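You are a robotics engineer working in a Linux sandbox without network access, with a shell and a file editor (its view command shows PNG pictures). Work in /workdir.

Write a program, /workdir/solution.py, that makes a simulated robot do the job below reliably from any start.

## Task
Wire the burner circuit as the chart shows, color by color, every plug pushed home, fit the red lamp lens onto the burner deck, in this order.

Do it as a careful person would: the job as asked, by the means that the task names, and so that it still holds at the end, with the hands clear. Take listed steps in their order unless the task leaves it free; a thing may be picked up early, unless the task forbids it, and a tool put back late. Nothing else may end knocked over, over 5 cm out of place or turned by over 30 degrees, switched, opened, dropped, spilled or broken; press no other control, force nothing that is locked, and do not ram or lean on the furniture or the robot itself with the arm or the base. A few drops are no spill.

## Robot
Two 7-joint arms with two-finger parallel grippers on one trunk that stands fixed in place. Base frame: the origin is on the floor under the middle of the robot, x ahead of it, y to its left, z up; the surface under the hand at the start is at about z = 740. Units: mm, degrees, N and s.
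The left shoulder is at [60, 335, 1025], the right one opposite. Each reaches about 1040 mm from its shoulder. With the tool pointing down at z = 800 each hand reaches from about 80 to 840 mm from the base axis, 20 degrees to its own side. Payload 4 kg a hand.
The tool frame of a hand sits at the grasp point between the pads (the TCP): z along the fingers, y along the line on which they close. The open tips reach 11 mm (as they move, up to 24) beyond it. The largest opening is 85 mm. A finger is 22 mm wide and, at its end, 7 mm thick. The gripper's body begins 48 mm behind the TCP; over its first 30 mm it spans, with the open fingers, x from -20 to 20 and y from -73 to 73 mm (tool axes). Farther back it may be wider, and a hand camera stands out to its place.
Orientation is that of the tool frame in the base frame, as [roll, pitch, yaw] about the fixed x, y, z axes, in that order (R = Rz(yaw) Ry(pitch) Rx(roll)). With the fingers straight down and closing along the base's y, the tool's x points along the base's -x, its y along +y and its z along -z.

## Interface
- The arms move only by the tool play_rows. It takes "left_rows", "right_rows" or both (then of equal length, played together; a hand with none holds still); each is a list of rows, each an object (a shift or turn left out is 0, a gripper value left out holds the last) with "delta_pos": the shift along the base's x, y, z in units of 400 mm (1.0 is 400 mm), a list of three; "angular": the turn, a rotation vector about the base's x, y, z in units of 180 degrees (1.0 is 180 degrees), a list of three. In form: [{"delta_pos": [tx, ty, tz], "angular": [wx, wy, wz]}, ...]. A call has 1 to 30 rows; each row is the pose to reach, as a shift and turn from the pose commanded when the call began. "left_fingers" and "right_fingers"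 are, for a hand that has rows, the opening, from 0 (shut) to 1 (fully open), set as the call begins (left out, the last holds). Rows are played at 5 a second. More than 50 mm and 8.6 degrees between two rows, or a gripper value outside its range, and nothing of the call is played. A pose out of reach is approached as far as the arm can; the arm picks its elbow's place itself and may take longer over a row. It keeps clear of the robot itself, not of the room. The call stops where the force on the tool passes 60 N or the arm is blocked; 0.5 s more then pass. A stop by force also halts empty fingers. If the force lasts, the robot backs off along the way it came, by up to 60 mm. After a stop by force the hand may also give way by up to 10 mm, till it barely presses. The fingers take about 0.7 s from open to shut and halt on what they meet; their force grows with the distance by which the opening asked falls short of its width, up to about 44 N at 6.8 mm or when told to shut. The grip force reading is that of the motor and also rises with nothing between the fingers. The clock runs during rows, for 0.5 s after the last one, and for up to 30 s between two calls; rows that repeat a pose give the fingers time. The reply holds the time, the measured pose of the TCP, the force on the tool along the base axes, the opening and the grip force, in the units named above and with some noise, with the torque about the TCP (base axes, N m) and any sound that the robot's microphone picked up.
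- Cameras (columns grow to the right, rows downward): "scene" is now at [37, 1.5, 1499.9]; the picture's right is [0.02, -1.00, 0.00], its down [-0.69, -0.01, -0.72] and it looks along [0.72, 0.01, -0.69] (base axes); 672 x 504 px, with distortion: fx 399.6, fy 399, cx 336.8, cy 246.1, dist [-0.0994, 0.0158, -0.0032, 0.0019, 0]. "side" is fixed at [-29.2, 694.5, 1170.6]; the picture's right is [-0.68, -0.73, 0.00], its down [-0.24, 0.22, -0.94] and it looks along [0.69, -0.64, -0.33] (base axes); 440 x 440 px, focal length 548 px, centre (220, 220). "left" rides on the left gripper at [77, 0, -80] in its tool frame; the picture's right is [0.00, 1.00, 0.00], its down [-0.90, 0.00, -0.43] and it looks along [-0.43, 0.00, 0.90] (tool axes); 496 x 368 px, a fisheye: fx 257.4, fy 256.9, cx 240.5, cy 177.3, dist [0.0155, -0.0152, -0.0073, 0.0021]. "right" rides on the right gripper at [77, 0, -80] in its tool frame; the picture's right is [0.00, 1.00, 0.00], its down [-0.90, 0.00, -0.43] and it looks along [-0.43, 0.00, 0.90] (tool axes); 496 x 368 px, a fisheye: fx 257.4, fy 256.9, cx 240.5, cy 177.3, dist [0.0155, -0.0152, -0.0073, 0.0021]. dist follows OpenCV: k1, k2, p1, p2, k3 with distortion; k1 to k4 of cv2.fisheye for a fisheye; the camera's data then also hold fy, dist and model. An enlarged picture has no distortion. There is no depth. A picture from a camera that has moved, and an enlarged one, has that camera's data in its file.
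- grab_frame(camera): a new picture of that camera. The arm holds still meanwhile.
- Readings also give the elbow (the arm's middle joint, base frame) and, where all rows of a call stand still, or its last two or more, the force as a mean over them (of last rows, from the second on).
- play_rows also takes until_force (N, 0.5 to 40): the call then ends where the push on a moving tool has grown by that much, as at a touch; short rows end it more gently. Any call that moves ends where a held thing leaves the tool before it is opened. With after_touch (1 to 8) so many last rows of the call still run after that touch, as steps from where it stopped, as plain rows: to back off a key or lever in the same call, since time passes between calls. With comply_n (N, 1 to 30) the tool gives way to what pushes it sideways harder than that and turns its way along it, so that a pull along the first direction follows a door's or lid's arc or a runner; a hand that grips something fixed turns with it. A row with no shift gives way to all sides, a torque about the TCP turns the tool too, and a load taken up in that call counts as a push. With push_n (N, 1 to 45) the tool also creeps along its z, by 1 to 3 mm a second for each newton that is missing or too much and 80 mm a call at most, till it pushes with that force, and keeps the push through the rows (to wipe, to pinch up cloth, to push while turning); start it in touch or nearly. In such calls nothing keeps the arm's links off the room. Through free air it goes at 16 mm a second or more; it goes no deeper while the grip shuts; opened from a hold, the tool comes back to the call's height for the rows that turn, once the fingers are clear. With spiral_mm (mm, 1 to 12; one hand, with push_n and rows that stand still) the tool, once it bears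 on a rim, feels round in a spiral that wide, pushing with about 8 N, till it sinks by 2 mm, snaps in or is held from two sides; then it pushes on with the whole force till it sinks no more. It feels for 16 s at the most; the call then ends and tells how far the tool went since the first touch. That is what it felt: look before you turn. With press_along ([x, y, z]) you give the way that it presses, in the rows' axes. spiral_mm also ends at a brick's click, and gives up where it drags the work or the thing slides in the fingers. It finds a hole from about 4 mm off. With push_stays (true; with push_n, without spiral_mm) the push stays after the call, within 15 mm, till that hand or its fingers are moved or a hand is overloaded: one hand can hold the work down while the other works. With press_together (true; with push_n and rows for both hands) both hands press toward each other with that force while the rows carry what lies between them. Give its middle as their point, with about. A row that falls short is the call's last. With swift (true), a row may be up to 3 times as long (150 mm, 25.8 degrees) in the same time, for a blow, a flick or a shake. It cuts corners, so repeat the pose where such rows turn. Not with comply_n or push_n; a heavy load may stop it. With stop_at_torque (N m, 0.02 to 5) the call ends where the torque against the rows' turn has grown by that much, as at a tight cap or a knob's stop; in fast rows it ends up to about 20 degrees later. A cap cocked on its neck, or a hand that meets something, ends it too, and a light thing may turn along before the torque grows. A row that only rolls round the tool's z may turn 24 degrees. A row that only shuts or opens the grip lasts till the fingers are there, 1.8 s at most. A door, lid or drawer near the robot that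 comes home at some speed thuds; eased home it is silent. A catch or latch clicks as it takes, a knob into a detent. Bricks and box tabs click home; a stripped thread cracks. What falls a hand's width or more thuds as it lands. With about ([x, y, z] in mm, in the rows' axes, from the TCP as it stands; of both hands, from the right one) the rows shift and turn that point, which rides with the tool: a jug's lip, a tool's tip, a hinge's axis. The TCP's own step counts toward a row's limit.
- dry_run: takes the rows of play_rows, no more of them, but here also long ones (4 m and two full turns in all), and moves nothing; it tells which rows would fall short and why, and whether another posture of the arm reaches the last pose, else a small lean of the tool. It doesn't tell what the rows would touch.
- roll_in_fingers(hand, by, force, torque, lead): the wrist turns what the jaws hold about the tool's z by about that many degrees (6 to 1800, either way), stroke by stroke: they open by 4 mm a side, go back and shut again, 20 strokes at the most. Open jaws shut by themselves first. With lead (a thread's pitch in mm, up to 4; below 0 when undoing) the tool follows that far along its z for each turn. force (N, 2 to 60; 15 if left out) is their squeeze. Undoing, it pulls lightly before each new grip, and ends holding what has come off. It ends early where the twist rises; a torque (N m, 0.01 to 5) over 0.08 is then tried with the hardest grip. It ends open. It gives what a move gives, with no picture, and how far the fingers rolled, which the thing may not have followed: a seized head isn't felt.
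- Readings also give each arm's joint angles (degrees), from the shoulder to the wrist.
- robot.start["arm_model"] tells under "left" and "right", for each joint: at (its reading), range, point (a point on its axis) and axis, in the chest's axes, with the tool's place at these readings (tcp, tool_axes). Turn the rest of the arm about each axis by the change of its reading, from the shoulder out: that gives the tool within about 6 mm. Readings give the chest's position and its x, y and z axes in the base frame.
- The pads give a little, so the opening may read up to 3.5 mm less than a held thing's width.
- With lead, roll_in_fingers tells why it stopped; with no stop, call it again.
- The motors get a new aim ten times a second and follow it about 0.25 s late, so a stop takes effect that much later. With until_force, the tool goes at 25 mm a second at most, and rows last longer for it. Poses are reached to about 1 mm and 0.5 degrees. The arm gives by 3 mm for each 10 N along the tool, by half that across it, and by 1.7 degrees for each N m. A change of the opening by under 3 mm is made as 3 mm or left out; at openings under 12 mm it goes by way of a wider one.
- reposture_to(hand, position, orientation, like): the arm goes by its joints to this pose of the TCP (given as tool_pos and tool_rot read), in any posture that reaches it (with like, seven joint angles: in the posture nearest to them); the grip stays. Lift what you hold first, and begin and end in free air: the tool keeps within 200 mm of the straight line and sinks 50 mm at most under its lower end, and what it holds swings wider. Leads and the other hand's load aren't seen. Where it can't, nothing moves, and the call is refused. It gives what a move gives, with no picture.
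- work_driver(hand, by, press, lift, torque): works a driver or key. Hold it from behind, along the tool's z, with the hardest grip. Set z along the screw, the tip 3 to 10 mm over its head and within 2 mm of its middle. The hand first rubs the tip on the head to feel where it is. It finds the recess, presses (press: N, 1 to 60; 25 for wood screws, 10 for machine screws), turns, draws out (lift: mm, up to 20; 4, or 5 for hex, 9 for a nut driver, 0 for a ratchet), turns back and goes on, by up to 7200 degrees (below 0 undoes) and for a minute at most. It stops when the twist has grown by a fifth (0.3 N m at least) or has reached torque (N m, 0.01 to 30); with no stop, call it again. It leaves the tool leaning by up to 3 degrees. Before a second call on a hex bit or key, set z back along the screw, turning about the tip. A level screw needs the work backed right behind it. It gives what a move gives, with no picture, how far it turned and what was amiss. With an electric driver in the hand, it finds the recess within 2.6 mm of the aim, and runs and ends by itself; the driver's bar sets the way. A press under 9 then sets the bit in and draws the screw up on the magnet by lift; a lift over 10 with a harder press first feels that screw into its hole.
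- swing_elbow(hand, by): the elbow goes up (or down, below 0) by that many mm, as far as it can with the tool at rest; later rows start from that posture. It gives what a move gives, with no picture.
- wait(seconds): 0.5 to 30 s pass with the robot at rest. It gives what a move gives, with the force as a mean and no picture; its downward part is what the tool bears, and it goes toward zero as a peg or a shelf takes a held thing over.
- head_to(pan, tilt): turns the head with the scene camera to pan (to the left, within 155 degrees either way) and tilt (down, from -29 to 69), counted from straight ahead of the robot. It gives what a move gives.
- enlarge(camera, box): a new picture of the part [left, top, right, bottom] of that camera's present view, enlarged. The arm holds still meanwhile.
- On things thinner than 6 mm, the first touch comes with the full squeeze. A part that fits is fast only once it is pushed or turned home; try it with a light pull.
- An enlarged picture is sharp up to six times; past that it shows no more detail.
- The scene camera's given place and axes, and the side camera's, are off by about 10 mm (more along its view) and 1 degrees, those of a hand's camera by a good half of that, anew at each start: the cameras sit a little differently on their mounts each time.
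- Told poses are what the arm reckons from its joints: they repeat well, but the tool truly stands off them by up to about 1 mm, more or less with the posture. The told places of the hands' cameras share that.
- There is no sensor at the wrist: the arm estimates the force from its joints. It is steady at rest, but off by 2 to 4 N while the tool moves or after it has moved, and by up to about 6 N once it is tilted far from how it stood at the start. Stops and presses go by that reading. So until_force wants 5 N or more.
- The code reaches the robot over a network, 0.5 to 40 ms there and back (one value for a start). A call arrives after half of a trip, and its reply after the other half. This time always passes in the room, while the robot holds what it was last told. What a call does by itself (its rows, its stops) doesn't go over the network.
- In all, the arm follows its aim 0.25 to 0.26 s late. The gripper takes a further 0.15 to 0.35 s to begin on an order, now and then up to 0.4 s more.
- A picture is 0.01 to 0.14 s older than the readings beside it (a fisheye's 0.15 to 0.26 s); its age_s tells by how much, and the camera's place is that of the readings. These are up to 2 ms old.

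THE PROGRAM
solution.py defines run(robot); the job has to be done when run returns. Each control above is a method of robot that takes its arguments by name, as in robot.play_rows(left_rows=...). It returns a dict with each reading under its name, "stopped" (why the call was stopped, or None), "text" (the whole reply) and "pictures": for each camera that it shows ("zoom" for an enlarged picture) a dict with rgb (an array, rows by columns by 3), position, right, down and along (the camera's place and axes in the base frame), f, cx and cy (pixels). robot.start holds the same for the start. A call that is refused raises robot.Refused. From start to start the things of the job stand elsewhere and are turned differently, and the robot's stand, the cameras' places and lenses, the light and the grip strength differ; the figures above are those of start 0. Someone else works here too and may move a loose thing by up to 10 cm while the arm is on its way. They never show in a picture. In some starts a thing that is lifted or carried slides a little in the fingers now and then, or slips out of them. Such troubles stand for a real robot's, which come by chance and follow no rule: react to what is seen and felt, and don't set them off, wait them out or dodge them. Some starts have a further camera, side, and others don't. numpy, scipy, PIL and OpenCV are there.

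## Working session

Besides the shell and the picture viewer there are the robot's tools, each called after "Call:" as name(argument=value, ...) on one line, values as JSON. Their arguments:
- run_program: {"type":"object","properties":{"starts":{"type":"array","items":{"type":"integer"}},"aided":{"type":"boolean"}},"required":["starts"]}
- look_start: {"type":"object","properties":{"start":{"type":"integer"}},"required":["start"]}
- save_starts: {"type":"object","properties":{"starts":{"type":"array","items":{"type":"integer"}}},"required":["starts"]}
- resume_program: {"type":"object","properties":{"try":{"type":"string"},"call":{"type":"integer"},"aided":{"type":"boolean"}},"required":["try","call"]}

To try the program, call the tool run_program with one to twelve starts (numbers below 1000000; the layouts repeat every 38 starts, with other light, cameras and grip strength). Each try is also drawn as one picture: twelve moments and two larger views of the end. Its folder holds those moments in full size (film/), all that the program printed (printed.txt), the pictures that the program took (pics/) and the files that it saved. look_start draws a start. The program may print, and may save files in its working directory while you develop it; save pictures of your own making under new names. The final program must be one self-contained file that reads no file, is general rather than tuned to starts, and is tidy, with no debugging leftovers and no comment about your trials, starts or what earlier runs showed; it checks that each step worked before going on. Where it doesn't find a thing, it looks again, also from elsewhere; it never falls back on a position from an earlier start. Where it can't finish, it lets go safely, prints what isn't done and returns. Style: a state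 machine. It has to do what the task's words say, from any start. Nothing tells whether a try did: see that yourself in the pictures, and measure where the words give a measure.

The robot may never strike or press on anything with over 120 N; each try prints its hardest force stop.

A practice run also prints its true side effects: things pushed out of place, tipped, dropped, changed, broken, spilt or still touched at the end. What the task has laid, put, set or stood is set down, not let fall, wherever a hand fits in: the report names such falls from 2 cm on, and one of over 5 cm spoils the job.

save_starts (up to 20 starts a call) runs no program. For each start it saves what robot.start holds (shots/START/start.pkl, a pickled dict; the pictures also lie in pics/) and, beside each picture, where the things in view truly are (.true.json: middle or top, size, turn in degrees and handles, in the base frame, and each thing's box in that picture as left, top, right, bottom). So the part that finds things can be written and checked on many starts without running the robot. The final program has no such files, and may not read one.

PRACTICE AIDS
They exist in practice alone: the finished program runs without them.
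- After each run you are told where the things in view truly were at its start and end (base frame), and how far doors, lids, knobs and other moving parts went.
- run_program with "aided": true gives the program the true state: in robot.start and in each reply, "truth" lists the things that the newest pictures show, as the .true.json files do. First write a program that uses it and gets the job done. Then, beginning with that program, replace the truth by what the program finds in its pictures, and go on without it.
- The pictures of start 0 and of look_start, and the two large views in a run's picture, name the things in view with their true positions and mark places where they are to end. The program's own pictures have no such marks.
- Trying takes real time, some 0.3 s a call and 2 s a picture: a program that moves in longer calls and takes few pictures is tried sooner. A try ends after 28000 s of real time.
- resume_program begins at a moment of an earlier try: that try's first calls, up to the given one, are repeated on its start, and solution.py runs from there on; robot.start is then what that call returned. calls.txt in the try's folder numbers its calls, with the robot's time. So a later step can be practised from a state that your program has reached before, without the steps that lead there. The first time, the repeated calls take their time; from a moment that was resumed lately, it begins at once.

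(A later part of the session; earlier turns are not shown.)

```bash
cd /workdir && ls && cat build.sh && wc -l src/*.py && grep -n "def check_unmoved" -A40 src/f_job.py
```

```text
build.sh
dev
pics
runs
shots
solution.py
src
src_v1
src_v2
src_v3
src_v4
src_v5
start0
view
#!/bin/bash
# build.sh [final|extra.py]
cd /workdir
if [ "$1" = final ]; then cat src/*.py > solution.py; else cat src/*.py dev/hooks.py $1 > solution.py; fi
python -c "import ast;ast.parse(open('solution.py').read())" && python -m pyflakes solution.py 2>/dev/null | head
  161 src/a_head.py
  374 src/b_vision.py
  166 src/c_deck.py
  259 src/e_robot.py
  908 src/f_job.py
 1868 total
550:    def check_unmoved(self, arm, view, marks):
551-        """Raises Trouble if the hand's own view shows these points of its part off their places."""
552-        same = self.fit_held(arm, [view], arm.held, 0.2)
553-        if same.score < 0.65:
554-            now = search_held([view], self.colour, self.outline, arm.held, arm.tool)
555-            before, after = (arm.tool.outer([part.at(along) for along in marks]) for part in (arm.held, now))
556-            if abs(view.project(after) - view.project(before)).max() > 1.3 * view.scale(before[0]):
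557-                raise Trouble(f"the {self.thing} has moved in the fingers")
558-        arm.held = same
559-
560-    def measure_plugs(self):
561-        """Brings the hands side by side, so that each plug is seen by both hands' cameras."""
562-        body, busy = self.body, self.busy
563-        middle = self.bench(body.right, 900)
564-        middle[0] = max(middle[0], 415)
565-        if len(busy) == 1:
566-            middle = (self.socket(body.left) + self.socket(body.right)) / 2 + vec(-45, -30, 120)
567-        elif abs(body.left.tool.origin[2] - body.right.tool.origin[2]) > 120:
568-            self.level_hands(middle + UP * 80)
569-        middle = middle + UP * 10 * (self.failures["insert_plug"] % 3)
570-        goals = {arm: presenting(arm.held if arm in busy and well_held(arm.held) else USUAL_HOLD,
571-                                 middle + vec(0, 48 * arm.side, 0), attitude(arm.azimuth, LEAN)) for arm in body.arms}
572-        body.move({arm: Frame(vec(*arm.aim.origin[:2], goals[arm].origin[2]), arm.aim.axes) for arm in body.arms},
573-                  step=25)
574-        body.move(goals, step=25, rest=3)
575-        self.check_holds()
576-        for arm in busy:
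577-            self.measure_held(arm)
578-        for arm in busy:
579-            if not well_held(arm.held):
580-                arm.upright = False
581-                raise Trouble(f"the {self.thing} lies badly in the fingers")
582-        return self.insert_plug
583-
584-    # -- into the sockets
585-
586-    def come_over(self, arm, pose):
587-        """Brings a hand down to a pose at its socket, while the other waits beside it or stands aside."""
588-        body, other = self.body, self.body.other(arm)
589-        if other.held is None:
590-            self.stand_aside(other)
```

```bash
cd /workdir && cat src/a_head.py src/b_vision.py
```

```text
"""Wires the burner circuit colour by colour and presses the red lens onto the lamp.

Each wire is lifted by one plug so that the other hangs pin down. The free hand takes that one,
then the hands change parts, so that both plugs end up held the right way for their sockets.
Plugs, sockets, lens and lamp are located by fitting their shapes to enlarged pictures.

The states, all methods of Job, as they follow each other when all goes well:

    survey, calibrate, locate_chart
    for each wire: find_wire, inspect_wire, grasp_wire, lift_wire, catch_plug, change_over, catch_plug,
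                   measure_plugs, insert_plug, insert_plug, check_work
    find_lens, inspect_lens, lift_lens, fit_lens, check_work
    finish

A state whose check fails leads to recover, and from there by hang_wire, lay_wire or unplug, if need be,
back into the work. A fallen lens is stood up in turn_lens. Too many setbacks in a row end in give_up.

Units: mm, degrees, N. Places are in the base frame unless a name says otherwise.
"""
from collections import Counter, namedtuple
from dataclasses import dataclass
from functools import cached_property

import cv2
import numpy as np
from scipy.ndimage import map_coordinates
from scipy.optimize import least_squares
from scipy.spatial import ConvexHull
from scipy.spatial.transform import Rotation

# The chart: colour, socket for the left hand, socket for the right hand.
CHART = (
    ("black", "supply L1", "switch L1"),
    ("red", "supply L2", "switch L2"),
    ("orange", "switch P", "lamp P"),
    ("yellow", "switch H1", "element H1"),
    ("blue", "switch H2", "element H2"),
)
HUES = {"red": (3, 11), "orange": (27, 9), "yellow": (52, 10), "blue": (220, 18), "wood": (38, 12)}

# The deck, from the middle of its foot: x toward its back, y toward the supply, z up.
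SOCKETS = {
    "supply L1": (26, 150, 38.5), "supply L2": (-20, 150, 38.5),
    "switch L1": (0, 86, 42.5), "switch L2": (-34, 86, 42.5), "switch P": (0, 58, 42.5),
    "switch H1": (0, 30, 42.5), "switch H2": (-34, 30, 42.5), "lamp P": (59, 32, 38.5),
    "element H1": (21, -28, 38.5), "element H2": (-13, -28, 38.5),
}
LAMP = (54.5, 70.1, 38.0)
LAMP_HEIGHT = 11.0
DECK_HALF = (95, 195)
TABLE_Z = 740.0
# The corners of the free table round the deck, in the deck's frame.
WORK_AREA = ((-255, -485), (300, 440))
# The board with the chart, which stands behind the deck and leans back.
CHART_HALF_WIDTH, CHART_LEAN = 210, 29

# A plug, along its axis from the shoulder toward the pin.
PIN_LENGTH, PIN_RADIUS, TIP_RADIUS = 13.7, 1.72, 0.9
BODY_LENGTH, BODY_RADIUS = 24.2, 5.4
TAPER_LENGTH, TAIL_RADIUS = 8.0, 3.2

# The lens: distance from its rim and radius there.
LENS_RINGS = ((0.0, 8.0), (14.0, 8.0), (17.0, 5.0))
LENS_MIDDLE = -8.0

FINGER_TIP = 24.2
FINGER_HALF = 11.0
FULL_OPENING = 85.0


# ---------------------------------------------------------------- geometry

def vec(*values):
    return np.array(values, float)


UP = vec(0, 0, 1)


def unit(v):
    return v / np.linalg.norm(v, axis=-1, keepdims=True)


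def length(v):
    return float(np.linalg.norm(v))


def turn(axes, degrees):
    return Rotation.from_euler(axes, degrees, degrees=True).as_matrix()


def spin(rotation_vector):
    return Rotation.from_rotvec(rotation_vector, degrees=True).as_matrix()


def heading(azimuth):
    angle = np.radians(azimuth)
    return np.stack([np.cos(angle), np.sin(angle), np.zeros_like(angle)], -1)


def azimuth_of(v):
    return float(np.degrees(np.arctan2(v[1], v[0])) % 360)


def angle_between(a, b):
    return float(np.degrees(np.arccos(np.clip(unit(a) @ unit(b), -1, 1))))


def align(a, b):
    """The smallest rotation that takes direction a to direction b."""
    axis = np.cross(a, b)
    return np.eye(3) if length(axis) < 1e-9 else spin(unit(axis) * angle_between(a, b))


def crosswise(direction):
    """Two unit vectors at right angles to a direction and to each other."""
    return np.linalg.svd(direction[None])[2][1:]


def attitude(azimuth, lean=0.0):
    """Tool axes with the fingers down, the camera toward azimuth and the wrist leaning that way."""
    return turn("z", azimuth - 180) @ turn("y", -lean) @ np.diag([-1.0, 1.0, -1.0])


def grid(*axes):
    return np.stack(np.meshgrid(*axes, indexing="ij"), -1).reshape(-1, len(axes)).astype(float)


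def ramp(value, low, high):
    return np.clip((value - low) / (high - low), 0, 1)


@dataclass
class Frame:
    """A place and three axes (columns)."""
    origin: np.ndarray
    axes: np.ndarray

    def outer(self, local):
        return np.asarray(local, float) @ self.axes.T + self.origin

    def inner(self, point):
        return (np.asarray(point, float) - self.origin) @ self.axes


@dataclass
class Part:
    """A plug or the lens: the middle of its shoulder or rim, the way it is pushed home, how well it was seen."""
    face: np.ndarray
    axis: np.ndarray
    score: float = 0.0

    def at(self, along):
        return self.face + self.axis * along

    def into(self, frame):
        return Part(frame.inner(self.face), self.axis @ frame.axes, self.score)

    def out_of(self, frame):
        return Part(frame.outer(self.face), frame.axes @ self.axis, self.score)


# ---------------------------------------------------------------- pictures

class View:
    """An enlarged picture with its camera; mount is the camera's offset from its told pose."""

    def __init__(self, name, picture, mount, hands=()):
        self.name = name
        self.rgb = cv2.GaussianBlur(picture["rgb"].astype(np.float32), (0, 0), 0.8)
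        self.told = Frame(vec(*picture["position"]),
                          np.array([picture["right"], picture["down"], picture["along"]], float).T)
        self.focal = picture["f"]
        self.centre = vec(picture["cx"], picture["cy"])
        self.mount = mount
        self.hands = hands
        self.maps = {}

    def camera(self, mount=None):
        mount = self.mount if mount is None else mount
        return Frame(self.told.outer(mount[:3]), self.told.axes @ spin(mount[3:]))

    def project(self, points, mount=None):
        local = self.camera(mount).inner(points)
        return local[..., :2] / np.maximum(local[..., 2:], 1.0) * self.focal + self.centre

    def rays(self, pixels):
        flat = (pixels - self.centre) / self.focal
        return unit(np.concatenate([flat, np.ones_like(flat[..., :1])], -1)) @ self.camera().axes.T

    def on_level(self, pixels, height):
        origin, rays = self.camera().origin, self.rays(pixels)
        return origin + rays * (height - origin[2]) / np.minimum(rays[..., 2:], -1e-3)

    def scale(self, point):
        """Pixels for each mm at that place."""
        return self.focal / max(self.camera().inner(point)[2], 1.0)

    def shows(self, points, margin=3):
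        pixels = self.project(points)
        return np.all((pixels > margin) & (pixels < vec(*self.rgb.shape[1::-1]) - margin), -1)

    @cached_property
    def fingers(self):
        """A mask of the pixels that the fingers cover."""
        mask = np.zeros(self.rgb.shape[:2], np.float32)
        for tool, opening in self.hands:
            for half, thick, end in ((FINGER_HALF + 0.7, 8, FINGER_TIP + 0.7), (8, 14, 19), (16, 26, -22)):
                for side in (-1, 1):
                    faces = side * (opening / 2 + vec(-0.7, thick))
                    corners = tool.outer(grid((-half, half), faces, (end - 45, end)))
                    if self.camera().inner(corners)[:, 2].min() > 10:
                        cv2.fillConvexPoly(mask, cv2.convexHull(self.project(corners).round().astype(np.int32)), 1)
        return mask

    def hidden(self, points):
        """Which points lie behind a finger or outside the picture."""
        return self.sample(self.fingers, points, outside=1.0) > 0.5

    @staticmethod
    def read(image, pixels, outside=0.0):
        return map_coordinates(image, [pixels[..., 1], pixels[..., 0]], order=1, cval=outside)

    def sample(self, image, points, outside=0.0):
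        return self.read(image, self.project(points), outside)

    def paint(self, colour):
        """How much each pixel has the colour, from 0 to 1."""
        if colour not in self.maps:
            hue, saturation, value = cv2.split(cv2.cvtColor(self.rgb, cv2.COLOR_RGB2HSV))
            if colour == "black":
                usual = np.percentile(value, 70)
                share = ramp(value / usual, 0.62, 0.36) * ramp(saturation * value, 34, 18)
            else:
                middle, width = HUES[colour]
                off = (hue - middle + 180) % 360 - 180
                share = np.exp(-0.5 * (off / width) ** 4) * ramp(saturation, 0.22, 0.45) * ramp(value, 15, 35)
            self.maps[colour] = share.astype(np.float32)
        return self.maps[colour]

    def slopes(self, blur):
        """The products xx, xy and yy of the colours' slopes, scaled so that a clear edge gives about 1."""
        smooth = cv2.GaussianBlur(self.rgb, (0, 0), blur)
        dy, dx = (slope * blur for slope in np.gradient(smooth, axis=(0, 1)))
        xx, xy, yy = ((a * b).sum(2) for a, b in ((dx, dx), (dx, dy), (dy, dy)))
        return [part / (xx + yy + 40) for part in (xx, xy, yy)]


# ---------------------------------------------------------------- plugs in pictures

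# Groups of (along, across) probes round a plug, each with the weight of its colour.
PLUG_PROBES = (
    (0.55, grid((-2, -7, -12, -17, -22), (-3.6, 0, 3.6))),
    (0.15, grid((-26, -29), (-1.5, 1.5))),
    (0.30, grid((-35, -38, -41), (0,))),
    (-0.25, grid((-3, -9, -15, -21), (8.5,))),
    (-0.25, grid((-3, -9, -15, -21), (-8.5,))),
    (-0.30, grid((-33, -38), (-5.5, 5.5))),
    (-0.45, grid((3, 8), (-3.6, 0, 3.6))),
)
PROBE_PLACES = np.concatenate([places for _, places in PLUG_PROBES])
PROBE_WEIGHTS = np.concatenate([np.full(len(places), weight / len(places)) for weight, places in PLUG_PROBES])


def plug_scores(view, colour, shoulders, axes):
    """How well plugs in these poses explain the picture; 1 is a perfect match."""
    scores = np.empty(len(shoulders))
    for first in range(0, len(shoulders), 20000):
        part = slice(first, first + 20000)
        shoulder, axis = shoulders[part, None], axes[part, None]
        across = np.cross(axis, unit(shoulder - view.camera().origin))
        sine = np.linalg.norm(across, axis=-1, keepdims=True).clip(0.3, 1)
        past_rim = (PROBE_PLACES[:, :1] > 0) * BODY_RADIUS * np.sqrt(1 - sine ** 2) / sine
        points = shoulder + axis * (PROBE_PLACES[:, :1] + past_rim) + unit(across) * PROBE_PLACES[:, 1:]
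        scores[part] = view.sample(view.paint(colour), points) @ PROBE_WEIGHTS
    return scores


def coloured_pixels(view, colour, scale, spacing):
    """Pixels, about spacing mm apart, that could be in the middle of a plug."""
    smooth = cv2.GaussianBlur(view.paint(colour), (0, 0), 2.0 * scale)
    surround = cv2.GaussianBlur(view.paint(colour), (0, 0), 10.0 * scale)
    free = cv2.GaussianBlur(view.fingers, (0, 0), 2.0 * scale) < 0.1
    step = max(1, int(spacing * scale))
    rows, columns = np.nonzero((free & (smooth > 0.5) & (smooth > surround + 0.1))[::step, ::step])
    return np.stack([columns, rows], 1) * float(step)


def best_plugs(views, colour, middles, directions, level=False, count=6):
    """The best distinct plugs with the middle of the body at one of middles."""
    def rate(middle, axis):
        return np.mean([plug_scores(view, colour, middle + 12 * axis, axis) for view in views], 0)

    middle, axis = np.repeat(middles, len(directions), 0), np.tile(directions, (len(middles), 1))
    scores = rate(middle, axis)
    free = vec(1, 1, 0 if level else 1)
    noise = np.random.default_rng(0)
    found = []
    while len(found) < count and len(scores) and scores.max() > 0.25:
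        best = scores.argmax()
        place, way = middle[best], axis[best]
        for spread in (2.0, 1.2, 0.7):
            places = place + noise.normal(0, spread, (400, 3)) * free
            ways = unit(way + noise.normal(0, spread / 18, (400, 3)) * free)
            top = np.argsort(rate(places, ways))[-20:]
            place, way = places[top].mean(0), unit(ways[top].mean(0))
        scores[np.linalg.norm(middle - middle[best], axis=1) < 10] = 0
        if all(length(other.at(-12) - place) > 9 for other in found):
            found.append(Part(place + 12 * way, way, float(rate(place[None], way[None])[0])))
    return sorted(found, key=lambda plug: -plug.score)


def lying_plugs(view, colour, near, reach, admits):
    """Plugs that lie level at the height of near, within reach of it and at places that admits lets through."""
    middles = view.on_level(coloured_pixels(view, colour, view.scale(near), 2.5), near[2])
    middles = middles[np.all(abs(middles - near) < reach, 1) & admits(middles)]
    return best_plugs([view], colour, middles, heading(np.arange(0.0, 360, 12)), level=True)


def fit_lying(view, colour, plug):
    """A lying plug fitted to its outline; the score is the mean of its own and that of the fit."""
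    fitted = fit_part([view], colour, plug_outline, plug,
                      lambda fit: vec((fit.face[2] - plug.face[2]) / 0.5, fit.axis[2] / 0.02))
    return Part(fitted.face, fitted.axis, (plug.score + fitted.score) / 2)


def hanging_plug(views, colour, near, reach):
    """The plug that hangs within reach of a place, from two or more views, or None."""
    first = views[0]
    eye = first.camera().origin
    rays = first.rays(coloured_pixels(first, colour, first.scale(near), 2.5))
    depths = length(near - eye) + np.arange(-reach, reach, 2.5)
    middles = (eye + rays[:, None] * depths[:, None]).reshape(-1, 3)
    middles = middles[np.linalg.norm(middles - near, axis=1) < reach]
    for view in views[1:]:
        middles = middles[view.sample(view.paint(colour), middles) > 0.4]
    middles = middles[::1 + len(middles) // 8000]
    slopes = np.tan(np.radians(np.arange(-45, 46, 15)))
    found = best_plugs(views, colour, middles, unit(grid(slopes, slopes, (-1,))), count=3)
    return found[0] if found else None


def plug_outline(plug, eye):
    """Points on a plug's outline as seen from eye, their outward directions, and which are of the pin."""
    across = unit(np.cross(plug.axis, plug.face - eye))
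    toward = unit(np.cross(plug.axis, across))
    sight = unit(plug.face - eye)
    ahead = toward if (toward @ sight) * (plug.axis @ sight) < 0 else -toward
    points, outward, pin = [], [], []

    def add(point, direction, of_pin=False):
        points.append(point)
        outward.append(direction)
        pin.append(of_pin)

    for side in (across, -across):
        for along in np.arange(-1.0, -BODY_LENGTH, -2):
            add(plug.at(along) + side * BODY_RADIUS, side)
        slope = (BODY_RADIUS - TAIL_RADIUS) / TAPER_LENGTH
        for back in (2.5, 4, 5.5, 7):
            add(plug.at(-BODY_LENGTH - back) + side * (BODY_RADIUS - slope * back), side - slope * plug.axis)
        for share in (0.42, 0.55, 0.68, 0.8):
            rim = side * share + ahead * np.sqrt(1 - share ** 2)
            add(plug.face + rim * BODY_RADIUS, plug.axis + 0.3 * share * side)
        for share in (0.72, 0.8):
            rim = side * share - ahead * np.sqrt(1 - share ** 2)
            add(plug.at(-BODY_LENGTH - TAPER_LENGTH) + rim * TAIL_RADIUS, -plug.axis + 0.3 * share * side)
        for along in (4.5, 5.8, 7.1, 8.4, 9.7):
            add(plug.at(along) + side * PIN_RADIUS, side, True)
        for share in (0.1, 0.3):
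            rim = side * share + ahead * np.sqrt(1 - share ** 2)
            add(plug.at(PIN_LENGTH) + rim * TIP_RADIUS, plug.axis, True)
    return np.array(points), np.array(outward), np.array(pin)


# ---------------------------------------------------------------- the lens in pictures

def lens_spots(view, near, reach):
    """Places at the height of near and within reach of it that show a red patch as large and round as the lens."""
    def closed(image, radius):
        disc = cv2.getStructuringElement(cv2.MORPH_ELLIPSE, (1 + 2 * int(radius * view.scale(near)),) * 2)
        return cv2.morphologyEx(image, cv2.MORPH_CLOSE, disc)

    glare = closed(view.paint("red"), 9) * ramp(view.rgb[..., 0], 190, 225)
    red = closed(np.maximum(view.paint("red"), glare), 2.5)
    depth = cv2.distanceTransform((red > 0.5).astype(np.uint8), cv2.DIST_L2, 5)
    circle = heading(np.arange(0.0, 360, 15))[:, :2]
    spots = []
    while depth.max() > 4 * view.scale(near):
        pixel = vec(*np.unravel_index(depth.argmax(), depth.shape)[::-1])
        radius = depth.max()
        place = view.on_level(pixel, near[2])
        scale = view.scale(place)
        cv2.circle(depth, pixel.astype(int).tolist(), int(2.5 * radius), 0, -1)
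        inside, outside = (view.read(red, pixel + circle * size * scale).mean() for size in (6.5, 13))
        score = inside - outside - abs(radius / scale - 8) / 4
        if score > 0.3 and np.all(abs(place - near) < reach):
            spots.append(Part(place + UP * LENS_MIDDLE, -UP, float(score)))
    return sorted(spots, key=lambda spot: -spot.score)


def lens_outline(lens, eye):
    """Points on the lens's outline as seen from eye, their outward directions, and that all border on its colour."""
    middle = lens.at(LENS_MIDDLE)
    sight = middle - eye
    plane = crosswise(unit(sight))
    circle = heading(np.arange(0.0, 360, 7.5))[:, :2]
    ring = circle @ crosswise(lens.axis)
    rays = np.concatenate([lens.at(-back) + radius * ring for back, radius in LENS_RINGS]) - eye
    sides = ConvexHull(rays * (sight @ sight / (rays @ sight))[:, None] @ plane.T).equations
    reaches = -sides[:, 2] / np.maximum(circle @ sides[:, :2].T, 1e-9)
    points = middle + circle * reaches.min(1)[:, None] @ plane
    return points, sides[reaches.argmin(1), :2] @ plane, np.zeros(len(points), bool)


def resting_lens(views, spots, table):
    """The lens, standing or fallen over, from its spot in each of two views; or None."""
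    eyes = [view.camera().origin for view in views]
    planes = [crosswise(unit(spot - eye)) for spot, eye in zip(spots, eyes)]
    middle = np.linalg.lstsq(np.concatenate(planes), np.concatenate([plane @ eye for plane, eye in zip(planes, eyes)]),
                             rcond=None)[0]

    def fit(axis):
        doubt = vec(0.01, 0.01, 1) if axis[2] else vec(1, 1, 0.02)
        return fit_part(views, "red", lens_outline, Part(middle - LENS_MIDDLE * axis, axis),
                        lambda lens: (lens.axis - axis) / doubt, (2.0, 1.2, 0.6, 0.3))

    lens = fit(-UP)
    if lens.score < 0.9:
        lens = max([lens, *map(fit, heading(np.arange(0.0, 360, 45)))], key=lambda lens: lens.score)
    if lens.axis[2] < -0.9 and 2.2 < lens.face[2] - table < 5:
        lens = Part(lens.at(-LENS_RINGS[1][0]), UP, lens.score)
    return lens if lens.score > 0.6 else None


# ---------------------------------------------------------------- fitting outlines

def find_edges(view, colour, points, outward, plain, reach):
    """The edges next to these outline points: their pixels, their normals and how clear each is.

    Unless a point is plain, the colour is expected on its inner side.
    """
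    pixels = view.project(points)
    normals = unit(view.project(points + outward * 0.2) - pixels)
    scale = view.scale(points.mean(0))
    spread = max(reach * scale, 1.2)
    offsets = np.arange(-np.ceil(2.5 * spread) - 2, np.ceil(2.5 * spread) + 2.1, 0.5)
    line = pixels[:, None] + normals[:, None] * offsets[:, None]
    beside = normals[:, None, ::-1] * [-1, 1] * 0.35 * scale
    band = np.stack([line - beside, line, line + beside])
    profile = np.stack([view.read(view.rgb[..., channel], band).mean(0) for channel in range(3)], -1)
    strength = np.linalg.norm(profile[:, 3:] - profile[:, :-3], axis=-1)
    offsets = offsets[3:] - 0.75
    line = pixels[:, None] + normals[:, None] * offsets[:, None]
    gap = normals[:, None] * max(0.6 * scale, 2.0)
    drop = view.read(view.paint(colour), line - gap) - view.read(view.paint(colour), line + gap)
    liking = np.where(plain[:, None], 0.6, 0.1 + 0.9 * np.clip(drop, 0, 1))
    peaks = (strength >= np.roll(strength, 1, 1)) & (strength >= np.roll(strength, -1, 1))
    merit = peaks * np.sqrt(strength) * liking * np.exp(-0.5 * (offsets / spread) ** 2)
    rows, best = np.arange(len(points)), merit[:, 1:-1].argmax(1) + 1
    before, top, after = (strength[rows, best + step] for step in (-1, 0, 1))
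    offset = offsets[best] + 0.25 * np.clip((after - before) / (2 * top - before - after + 1e-6), -2, 2)
    clear = ramp(top, 3, 14) * np.sqrt(liking[rows, best]) * ~view.hidden(points)
    return pixels + normals * offset[:, None], normals, clear


def fit_part(views, colour, outline, guess, constraints, reaches=(1.4, 0.9, 0.5, 0.3, 0.3), slack=(0.3, 0.3)):
    """Fits a part's outline to the edges in the views, each of which may be off by its slack.

    constraints(part) gives further residuals, in standard deviations. The score of the result is
    the share of the visible outline that lies on an edge, in the view where that is least.
    """
    sideways = crosswise(guess.axis)

    def posed(x):
        return Part(guess.face + x[:3], unit(guess.axis + x[3:5] @ sideways / 20))

    def drawn(x, index):
        camera = views[index].camera()
        points, outward, plain = outline(posed(x), camera.origin)
        return points + camera.axes[:, :2] @ x[5 + 3 * index:7 + 3 * index] * slack[index], outward, plain

    def misses(x, index):
        pixels, normals, _ = edges[index]
        return np.sum((views[index].project(drawn(x, index)[0]) - pixels) * normals, 1) + x[7 + 3 * index] / 2

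    def residuals(x):
        parts = [constraints(posed(x)), x[5:]]
        for index, view in enumerate(views):
            miss, soft = misses(x, index), max(0.5 * reach * view.scale(guess.face), 0.8)
            parts.append(edges[index][2] * miss / np.sqrt(1 + (miss / soft) ** 2) / 1.2)
        return np.concatenate(parts)

    x = np.zeros(5 + 3 * len(views))
    for reach in reaches:
        edges = [find_edges(view, colour, *drawn(x, index), reach) for index, view in enumerate(views)]
        x = least_squares(residuals, x, max_nfev=8).x
    shares = []
    for index, view in enumerate(views):
        close = abs(misses(x, index)) < max(0.3 * view.scale(guess.face), 1.2)
        shares.append(np.sum(close & (edges[index][2] > 0.3)) / max(np.sum(~view.hidden(drawn(x, index)[0])), 8))
    part = posed(x)
    part.score = float(min(shares))
    return part


def search_held(views, colour, outline, held, tool):
    """The pose near held, flat between the pads, that fits the edges best; both in the tool's frame."""
    part = held.out_of(tool)
    outlines = []
    for view in views:
        points, outward, plain = outline(part, view.camera().origin)
        normals = unit(view.project(points + outward * 0.2) - view.project(points))
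        blur = 0.4 * view.scale(part.face)
        outlines.append((view, tool.inner(points) - held.face, normals, plain, view.slopes(blur), 2.5 * blur))

    def rate(changes):
        swings = turn("y", changes[:, 2:])
        faces = held.face + np.insert(changes[:, :2], 1, 0, axis=1)
        total = 0
        for view, local, normals, plain, slopes, gap in outlines:
            pixels = view.project(tool.outer(local @ swings.transpose(0, 2, 1) + faces[:, None]))
            xx, xy, yy = (view.read(part, pixels) for part in slopes)
            edge = xx * normals[:, 0] ** 2 + 2 * xy * normals[:, 0] * normals[:, 1] + yy * normals[:, 1] ** 2
            inside, outside = (view.read(view.paint(colour), pixels + way * gap * normals) for way in (-1, 1))
            merit = np.where(plain, edge * (1 - 0.5 * inside), edge * (0.4 + 0.6 * np.clip(inside - outside, 0, 1)))
            total = total + ((merit - 0.3) * (view.read(view.fingers, pixels, 1.0) < 0.5)).sum(1)
        return total - np.linalg.norm(changes / vec(6, 6, 10), axis=1)

    coarse = grid(np.arange(-12, 12.1, 1), np.arange(-12, 12.1, 1), np.arange(-24, 24.1, 3))
    steps = vec(-0.7, -0.35, 0, 0.35, 0.7)
    fine = (coarse[np.argsort(rate(coarse))[-20:], None] + grid(steps, steps, steps * 3)).reshape(-1, 3)
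    dx, dz, swing = fine[rate(fine).argmax()]
    return Part(held.face + vec(dx, 0, dz), turn("y", swing) @ held.axis)
```

```bash
cd /workdir && cat src/c_deck.py src/e_robot.py
```

```text
# ---------------------------------------------------------------- the deck and the chart in pictures

def deck_rim(inset, height):
    x, y = DECK_HALF[0] - inset, DECK_HALF[1] - inset
    return np.concatenate([grid((-x, x), np.linspace(-y, y, 14), (height,)),
                           grid(np.linspace(-x, x, 7), (-y, y), (height,))])


# Colour, weight and probes in the deck's frame: its wooden border, the black switch, the white blocks.
DECK_PROBES = (
    ("wood", 1.0, deck_rim(6, 12)),
    ("wood", -0.6, deck_rim(-16, 0)),
    ("wood", -0.4, deck_rim(30, 14)),
    ("black", 0.6, grid((-48, -17, 8), (22, 44, 72, 94), (42,))),
    ("black", -0.6, np.concatenate([grid((-25, 4, 28), (-40, -18), (38,)), grid((55,), (20, 50, 80), (38,))])),
)


def search_table(view, probes, poses):
    """The frame on the table, at or near one of the poses (x, y, yaw), in which the probes score best, and the score.

    Each of the probes is an image, its weight and the points at which it is read.
    """
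    def rate(poses):
        cos, sin = np.cos(np.radians(poses[:, 2:])), np.sin(np.radians(poses[:, 2:]))
        total = 0
        for image, weight, local in probes:
            x, y, z = local.T
            points = np.stack([poses[:, :1] + cos * x - sin * y, poses[:, 1:2] + sin * x + cos * y,
                               TABLE_Z + z + 0 * cos], -1)
            total = total + weight * view.sample(image, points).mean(1)
        return total

    poses = poses[rate(poses).argmax()] + grid(np.arange(-8, 9, 2), np.arange(-8, 9, 2), np.arange(-3, 3.1, 0.75))
    scores = rate(poses)
    x, y, yaw = poses[scores.argmax()]
    return Frame(vec(x, y, TABLE_Z), turn("z", yaw)), scores.max()


def find_deck(view):
    """The deck's frame as far as one picture from afar tells it, or None."""
    blur = 3.0 * view.scale(vec(600, 0, TABLE_Z))
    maps = {colour: cv2.GaussianBlur(view.paint(colour), (0, 0), blur) for colour in ("wood", "black")}
    deck, score = search_table(view, [(maps[colour], weight, points) for colour, weight, points in DECK_PROBES],
                               grid(np.arange(380, 780, 9), np.arange(-270, 270, 9), np.arange(-12, 13, 4)))
    return deck if score > 0.5 else None


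def find_chart(view, deck):
    """The frame of the white chart, at the middle of its foot, with x into it and z up along it; or None."""
    def rim(inset):
        half = CHART_HALF_WIDTH - inset
        return np.concatenate([grid((0,), np.linspace(-half, half, 15), (inset,)),
                               grid((0,), (-half, half), np.linspace(30, 150, 6))]) @ lean.T

    lean = turn("y", CHART_LEAN)
    light = cv2.GaussianBlur(view.rgb.min(2), (0, 0), 1.5 * view.scale(deck.origin))
    behind = deck.outer(grid(np.arange(110, 300, 6), np.arange(-300, 301, 6), (0,)))
    table, white = np.percentile(view.sample(light, behind), (25, 90))
    paper = ramp((light - table) / (white - table), 0.2, 0.7)
    poses = grid(np.arange(90, 300, 6), np.arange(-200, 201, 8), np.arange(-24, 25, 2.5)) + [*deck.origin[:2], 0]
    foot, score = search_table(view, [(paper, np.sign(inset), rim(inset)) for inset in (-22, -7, 6, 70)], poses)
    return Frame(foot.origin, foot.axes @ lean) if score > 1.2 else None


def find_sockets(view, deck, reach, slack):
    """The pixel of each socket that shows clearly.

    All may be off their places in the deck's frame by up to reach together and by slack each.
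    """
    density, rim = 4, 12
    radius = np.hypot(*np.meshgrid(*[np.arange(-rim, rim + 1) / density] * 2))
    ring = cv2.GaussianBlur((radius > 2.15).astype(np.float32), (0, 0), 1.3)
    mask = (radius < 2.95).astype(np.float32)
    cells, play = int((reach + slack) * density), int(slack * density)
    steps = np.arange(-cells - rim, cells + rim + 1) / density
    patch = grid(steps, steps, (0,)).reshape(len(steps), len(steps), 3)
    grey = view.rgb.mean(2)
    matches = {}
    for name, local in SOCKETS.items():
        place = deck.outer(local)
        if view.shows(place, 8) and not view.hidden(place[None])[0]:
            flat = view.sample(grey, place + patch).astype(np.float32)
            match = cv2.matchTemplate(flat, ring, cv2.TM_CCOEFF_NORMED, mask=mask)
            matches[name] = np.nan_to_num(match, posinf=0, neginf=0).clip(0, 1)
    if not matches:
        return {}
    window = np.ones((2 * play + 1,) * 2, np.uint8)
    votes = sum(cv2.dilate(match, window) ** 4 for match in matches.values())
    common = np.unravel_index(cv2.GaussianBlur(votes, (0, 0), play / 2).argmax(), votes.shape)
    low = np.maximum(np.array(common) - play, 1)
    found = {}
    for name, match in matches.items():
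        part = match[:-1, :-1][low[0]:common[0] + play + 1, low[1]:common[1] + play + 1]
        if part.size == 0 or part.max() < 0.78:
            continue
        row, column = low + np.unravel_index(part.argmax(), part.shape)
        fine = [np.clip(0.5 * (c - a) / (2 * b - a - c + 1e-6), -1, 1)
                for a, b, c in (match[row - 1:row + 2, column], match[row, column - 1:column + 2])]
        shift = vec(row + fine[0] - cells, column + fine[1] - cells, 0) / density
        found[name] = view.project(deck.outer(SOCKETS[name]) + shift)
    return found


def adjust(sightings, deck, mounts):
    """Fits the deck's frame and the cameras' mounts to the sockets seen.

    The mounts are changed in place. Gives the frame and the usual miss in pixels.
    """
    names = list(mounts)
    doubt = np.concatenate([vec(10, 10, 15, 1, 1, 1) * (1.0 if name == "scene" else 0.6) for name in names])

    def unpack(x):
        cameras = dict(zip(names, x[4:4 + len(doubt)].reshape(-1, 6)))
        return Frame(x[:3], turn("z", x[3])), cameras, x[4 + len(doubt):].reshape(-1, 3)

    def misses(x):
        frame, cameras, sags = unpack(x)
        return np.concatenate([
            view.project(frame.outer([SOCKETS[name] for name in seen]) + sag, cameras[view.name]) - list(seen.values())
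            for (view, seen), sag in zip(sightings, sags)]).ravel()

    def residuals(x):
        miss = misses(x)
        return np.concatenate([np.sign(miss) * np.sqrt(np.log1p(miss ** 2)) / 0.3, [(x[2] - TABLE_Z) / 5],
                               x[4:4 + len(doubt)] / doubt, x[4 + len(doubt):] / 0.5])

    x = np.concatenate([deck.origin, [azimuth_of(deck.axes[:, 0])], *mounts.values(), np.zeros(3 * len(sightings))])
    x = least_squares(lambda x: np.concatenate([misses(x) / 3, residuals(x)[-len(x) + 3:]]), x, max_nfev=8).x
    x = least_squares(residuals, x, max_nfev=15).x
    frame, cameras, _ = unpack(x)
    for name in names:
        mounts[name][:] = cameras[name]
    return frame, float(np.median(abs(misses(x))))


def match_views(views, deck, mounts):
    """The deck's frame on which the views agree, found in ever finer rounds; or None. The mounts are set in place."""
    def sockets(view):
        decks = [Frame(deck.origin + view.told.axes[:, 2] * depth, deck.axes) for depth in depths]
        return max((find_sockets(view, shifted, reach, slack) for shifted in decks), key=len)

    for reach, slack, depths in ((75, 5.0, (0,)), (25, 4.0, (0, -16, 16)), (4, 2.0, (0,)), (1, 1.0, (0,))):
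        sightings = [(view, seen) for view, seen in zip(views, map(sockets, views)) if len(seen) >= 6]
        if not sightings:
            return None
        deck, miss = adjust(sightings, deck, mounts)
    counts = Counter(view.name for view, _ in sightings)
    return deck if miss < 0.6 and min(counts["left"], counts["right"]) >= 3 else None


def socket_shift(view, deck, near):
    """By how much, across the line of sight to near, the sockets show off their places; None if unseen."""
    seen = find_sockets(view, deck, 2.0, 0.8)
    if not seen:
        return None
    places = deck.outer([SOCKETS[name] for name in seen])
    pixels = np.array(list(seen.values()))
    weights = 1 / (1 + np.linalg.norm(places - near, axis=1, keepdims=True) / 40)

    def residuals(shift):
        return np.concatenate([((view.project(places + shift) - pixels) * weights).ravel(), shift / 1.5])

    return least_squares(residuals, np.zeros(3), loss="soft_l1", max_nfev=10).x


# ---------------------------------------------------------------- the robot

class Trouble(Exception):
    """A step did not come out as it should."""


class Arm:
    """One arm: its readings, its geometry and what it holds."""

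    def __init__(self, body, name):
        start = body.reply
        model = start["arm_model"][name]
        self.body, self.name = body, name
        self.side = 1 if name == "left" else -1
        self.azimuth = 180 - 40 * self.side
        shoulder, elbow, wrist = np.array(model["point"], float)[1::2]
        self.shoulder = shoulder + start["chest position"]
        self.upper, self.lower = length(elbow - shoulder), length(wrist - elbow)
        self.wrist = Frame(vec(*model["tcp"]), np.array(model["tool_axes"], float).T).inner(wrist)
        self.limits = np.array(model["range"], float).T
        self.aim = self.tool
        self.held = None
        self.upright = False

    @property
    def tool(self):
        reply = self.body.reply
        return Frame(vec(*reply[self.name + "_tool_pos"]), turn("xyz", reply[self.name + "_tool_rot"]))

    @property
    def opening(self):
        return self.body.reply[self.name + "_grip_width"]

    @property
    def force(self):
        return vec(*self.body.reply[self.name + "_ft_force"])

    @property
    def joints(self):
        return vec(*self.body.reply[self.name + "_joint angles"])

    @property
    def swivel(self):
        """By how many degrees the elbow stands outward from its highest place."""
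        middle, up, out = self.elbow_circle(self.tool)
        elbow = self.body.reply[self.name + "_elbow"] - middle
        return float(np.degrees(np.arctan2(elbow @ out, elbow @ up)))

    def has_way(self, pose):
        """Whether a straight move to a pose leaves the joints clear of their ends."""
        quarter_turn = angle_between(self.aim.axes[:, 0], pose.axes[:, 0]) < 100
        return quarter_turn and self.best_swivel((self.aim, pose), self.joints)[1] > 8

    def near(self, pose):
        return length(self.tool.origin - pose.origin) < 12 and abs(self.tool.axes - pose.axes).max() < 0.15

    def shifted(self, shift):
        return Frame(self.aim.origin + shift, self.aim.axes)

    def stretch(self, pose):
        """The distance from shoulder to wrist in a pose."""
        return length(pose.outer(self.wrist) - self.shoulder)

    def eased(self, pose, about, limit=700):
        """The pose, leaned toward the shoulder round a point till the arm's stretch is within limit."""
        hinge = unit(np.cross(UP, self.shoulder - about))
        for lean in range(46):
            axes = spin(hinge * lean)
            leaned = Frame(about + axes @ (pose.origin - about), axes @ pose.axes)
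            if self.stretch(leaned) <= limit:
                break
        return leaned

    def elbow_circle(self, pose):
        """The middle of the circle on which the elbow may be in a pose, and its radii upward and outward."""
        line, stretch = unit(pose.outer(self.wrist) - self.shoulder), self.stretch(pose)
        along = min((self.upper ** 2 - self.lower ** 2 + stretch ** 2) / (2 * stretch), self.upper - 1)
        leftward = unit(np.cross(UP, line)) * np.sqrt(self.upper ** 2 - along ** 2)
        return self.shoulder + line * along, np.cross(line, leftward), leftward * self.side

    def elbow(self, pose, swivel):
        middle, up, out = self.elbow_circle(pose)
        return middle + heading(swivel)[..., :2] @ np.array([up, out])

    def posture(self, pose, swivel):
        """The joint angles for a pose, roughly; for many swivels, a row for each."""
        elbow = self.elbow(pose, swivel)
        links = np.array(np.broadcast_arrays(UP, unit(elbow - self.shoulder), unit(pose.outer(self.wrist) - elbow),
                                             pose.axes[:, 2]))
        hinges = np.array(np.broadcast_arrays(vec(0, 1, 0), *unit(np.cross(links[:-1], links[1:])), -pose.axes[:, 1]))
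        joints = np.empty((7, *np.shape(swivel)))
        joints[::2] = self.side * np.arctan2((np.cross(hinges[:-1], hinges[1:]) * links).sum(-1),
                                             (hinges[:-1] * hinges[1:]).sum(-1))
        joints[1::2] = np.arccos((links[:-1] * links[1:]).sum(-1))
        joints[0] *= -1
        return np.degrees(joints.T)

    def best_swivel(self, poses, like):
        """The swivel that keeps the joints clear of their ends and of straight joints in all the poses.

        The joints are taken to turn the short way from the angles in like.
        """
        swivels = np.arange(15.0, 121, 5)
        slack = np.full(len(swivels), 30.0)
        for pose in poses:
            like = like + (self.posture(pose, swivels) - like + 180) % 360 - 180
            margins = np.minimum(like - self.limits[0], self.limits[1] - like)
            slack = np.min([slack, *np.delete(margins, 3, 1).T, like[:, 1], like[:, 5]], 0)
        best = np.argmax(slack - abs(swivels - 80) / 8)
        return swivels[best], slack[best]


# By how many mm a hand goes sideways for each newton that it pushes down, and for each that it pushes sideways.
CREEP, GIVE = 0.2, 0.3


class Body:
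    """The robot's controls, in terms of poses and views."""

    def __init__(self, robot):
        self.robot, self.reply = robot, robot.start
        self.left, self.right = self.arms = Arm(self, "left"), Arm(self, "right")
        self.mounts = {name: np.zeros(6) for name in ("scene", "left", "right")}
        self.pictures = dict(robot.start["pictures"])
        self.snapped = False
        self.eyes = {}
        for arm in self.arms:
            told = View(arm.name, self.pictures[arm.name], None).told
            self.eyes[arm.name] = Frame(arm.tool.inner(told.origin), arm.tool.axes.T @ told.axes)

    def other(self, arm):
        return self.right if arm is self.left else self.left

    def call(self, control, **arguments):
        try:
            reply = getattr(self.robot, control)(**arguments)
        except self.robot.Refused as refusal:
            raise Trouble(f"{control} was refused: {refusal}") from refusal
        if "left_tool_pos" in reply:
            self.reply = reply
        self.snapped |= any(sound in str(reply.get("heard")) for sound in ("snap", "click"))
        return reply

    def wait(self, seconds):
        self.call("wait", seconds=seconds)

    def play(self, goals, step=40.0, rest=0, opening=None, **options):
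        """Moves the arms straight toward their goals, step mm a row, in one call."""
        for arm, goal in goals.items():
            if length(goal.outer(arm.wrist) - arm.aim.outer(arm.wrist)) > 100 and arm.aim.origin[2] > TABLE_Z + 55:
                self.place_elbow(arm, goal, 20)
        ways = {arm: (goal.origin - arm.aim.origin,
                      Rotation.from_matrix(goal.axes @ arm.aim.axes.T).as_rotvec(degrees=True))
                for arm, goal in goals.items()}
        count = int(np.ceil(max(max(length(shift) / step, length(swing) / 8, 1) for shift, swing in ways.values())))
        count = min(count, 30 - rest)
        shares = np.minimum(np.arange(1, count + rest + 1) / count, 1)
        for arm, (shift, swing) in ways.items():
            options[arm.name + "_rows"] = [{"delta_pos": (shift * share / 400).tolist(),
                                            "angular": (swing * share / 180).tolist()} for share in shares]
            if opening is not None:
                options[arm.name + "_fingers"] = opening / FULL_OPENING
        reply = self.call("play_rows", **options)
        cut = reply["stopped"] or "push_n" in options or any("out of reach" in key for key in reply)
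        for arm, goal in goals.items():
            astray = length(goal.origin - arm.tool.origin) > 2.5 + 0.35 * length(arm.force)
            arm.aim = arm.tool if cut or astray else goal
        return reply

    def move(self, goals, **options):
        """Like play, but the goals have to be reached."""
        for _ in range(2):
            reply = self.play(goals, **options)
            short = [arm for arm, goal in goals.items() if not arm.near(goal)]
            if not short:
                return
            if reply["stopped"]:
                break
            for arm in short:
                self.place_elbow(arm, goals[arm], 4)
        raise Trouble(f"the {short[0].name} arm fell short of its goal")

    def place_elbow(self, arm, goal, tolerance):
        """Swings the elbow, which drifts as the arm moves, to where it leaves the joints most room on the way."""
        swivel, _ = arm.best_swivel((arm.aim, goal), arm.joints)
        if arm.swivel > 0 and abs(swivel - arm.swivel) > tolerance:
            by = (arm.elbow(arm.tool, swivel) - arm.elbow(arm.tool, arm.swivel))[2]
            if abs(by) > 15:
                self.call("swing_elbow", hand=arm.name, by=float(np.clip(by, -300, 300)))

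    def settle(self, arm, goal):
        """Takes up what little is left between the tool and its goal."""
        for _ in range(2):
            if length(arm.tool.origin - goal.origin) > 0.9:
                arm.aim = arm.tool
                self.move({arm: goal}, step=6, rest=1)

    def press(self, arm, force, shift=0.0, **options):
        self.play({arm: arm.shifted(shift)}, rest=8, push_n=force, press_along=[0, 0, -1], **options)

    def push(self, arm, forces):
        """Pushes down with one force after the other till something has snapped home, then eases off.

        Under a push the hand creeps away from the shoulder, which jams the part. Each stage makes up for that.
        """
        inward = unit((arm.shoulder - arm.aim.origin) * [1, 1, 0])
        shifts = []
        for force in forces:
            if not self.snapped:
                shifts.append(inward * CREEP * (force - arm.force[2]) + arm.force * [GIVE, GIVE, 0])
                self.press(arm, force, shifts[-1])
        self.press(arm, 2, -sum(shifts))

    def grip(self, arm, opening):
        self.play({arm: arm.aim}, rest=3, opening=opening)

    def travel(self, arm, goal, *ahead):
        """Takes an arm through free air to a pose, in a posture that also suits the poses ahead."""
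        swivel, slack = arm.best_swivel((goal, *ahead), vec(0, 50, -90, 90, 60, 60, 70))
        unwound, unwound_slack = arm.best_swivel((goal, *ahead), vec(0, 50, -90, 90, 60, 60, -70))
        if slack < min(12, unwound_slack):
            swivel = unwound
        try:
            self.call("reposture_to", hand=arm.name, position=goal.origin.tolist(),
                      orientation=Rotation.from_matrix(goal.axes).as_euler("xyz", degrees=True).tolist(),
                      like=arm.posture(goal, swivel).tolist())
        except Trouble:
            self.play({arm: goal}, step=25)
        arm.aim = goal if length(goal.origin - arm.tool.origin) < 2.5 else arm.tool

    def turn_head(self, point):
        sight = point - self.pictures["scene"]["position"]
        self.call("head_to", pan=float(np.degrees(np.arctan2(sight[1], sight[0]))),
                  tilt=float(min(np.degrees(np.arctan2(-sight[2], length(sight[:2]))), 68)))
        self.pictures["scene"] = self.call("grab_frame", camera="scene")["pictures"]["scene"]

    def look(self, name, point, radius):
        """An enlarged view of what lies within radius of a point."""
        first = self.pictures[name]
        if name == "scene":
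            local = View(name, first, self.mounts[name]).camera().inner(point)
            off = length(local[:2]) / local[2]
            off *= 1 + first["dist"][0] * off ** 2
        else:
            local = self.eyes[name].inner(getattr(self, name).tool.inner(point))
            off = np.arctan2(length(local[:2]), local[2])
        size = vec(*first["rgb"].shape[1::-1])
        half = np.clip(first["f"] * radius / length(local), size[0] / 13, size[1] / 2)
        middle = vec(first["cx"], first["cy"]) + first["f"] * off * unit(local[:2] + 1e-9)
        middle = np.clip(middle, half, size - half)
        box = np.concatenate([middle - half, middle + half]).round().astype(int).tolist()
        picture = self.call("enlarge", camera=name, box=box)["pictures"]["zoom"]
        return View(name, picture, self.mounts[name], [(arm.tool, arm.opening) for arm in self.arms])

    def aiming(self, arm, point, axes, distance):
        """The pose with these axes from which the hand's camera sees a point clear of the fingers."""
        return Frame(point - axes @ (self.eyes[arm.name].origin + unit(vec(-0.3, 0, 1)) * distance), axes)
```

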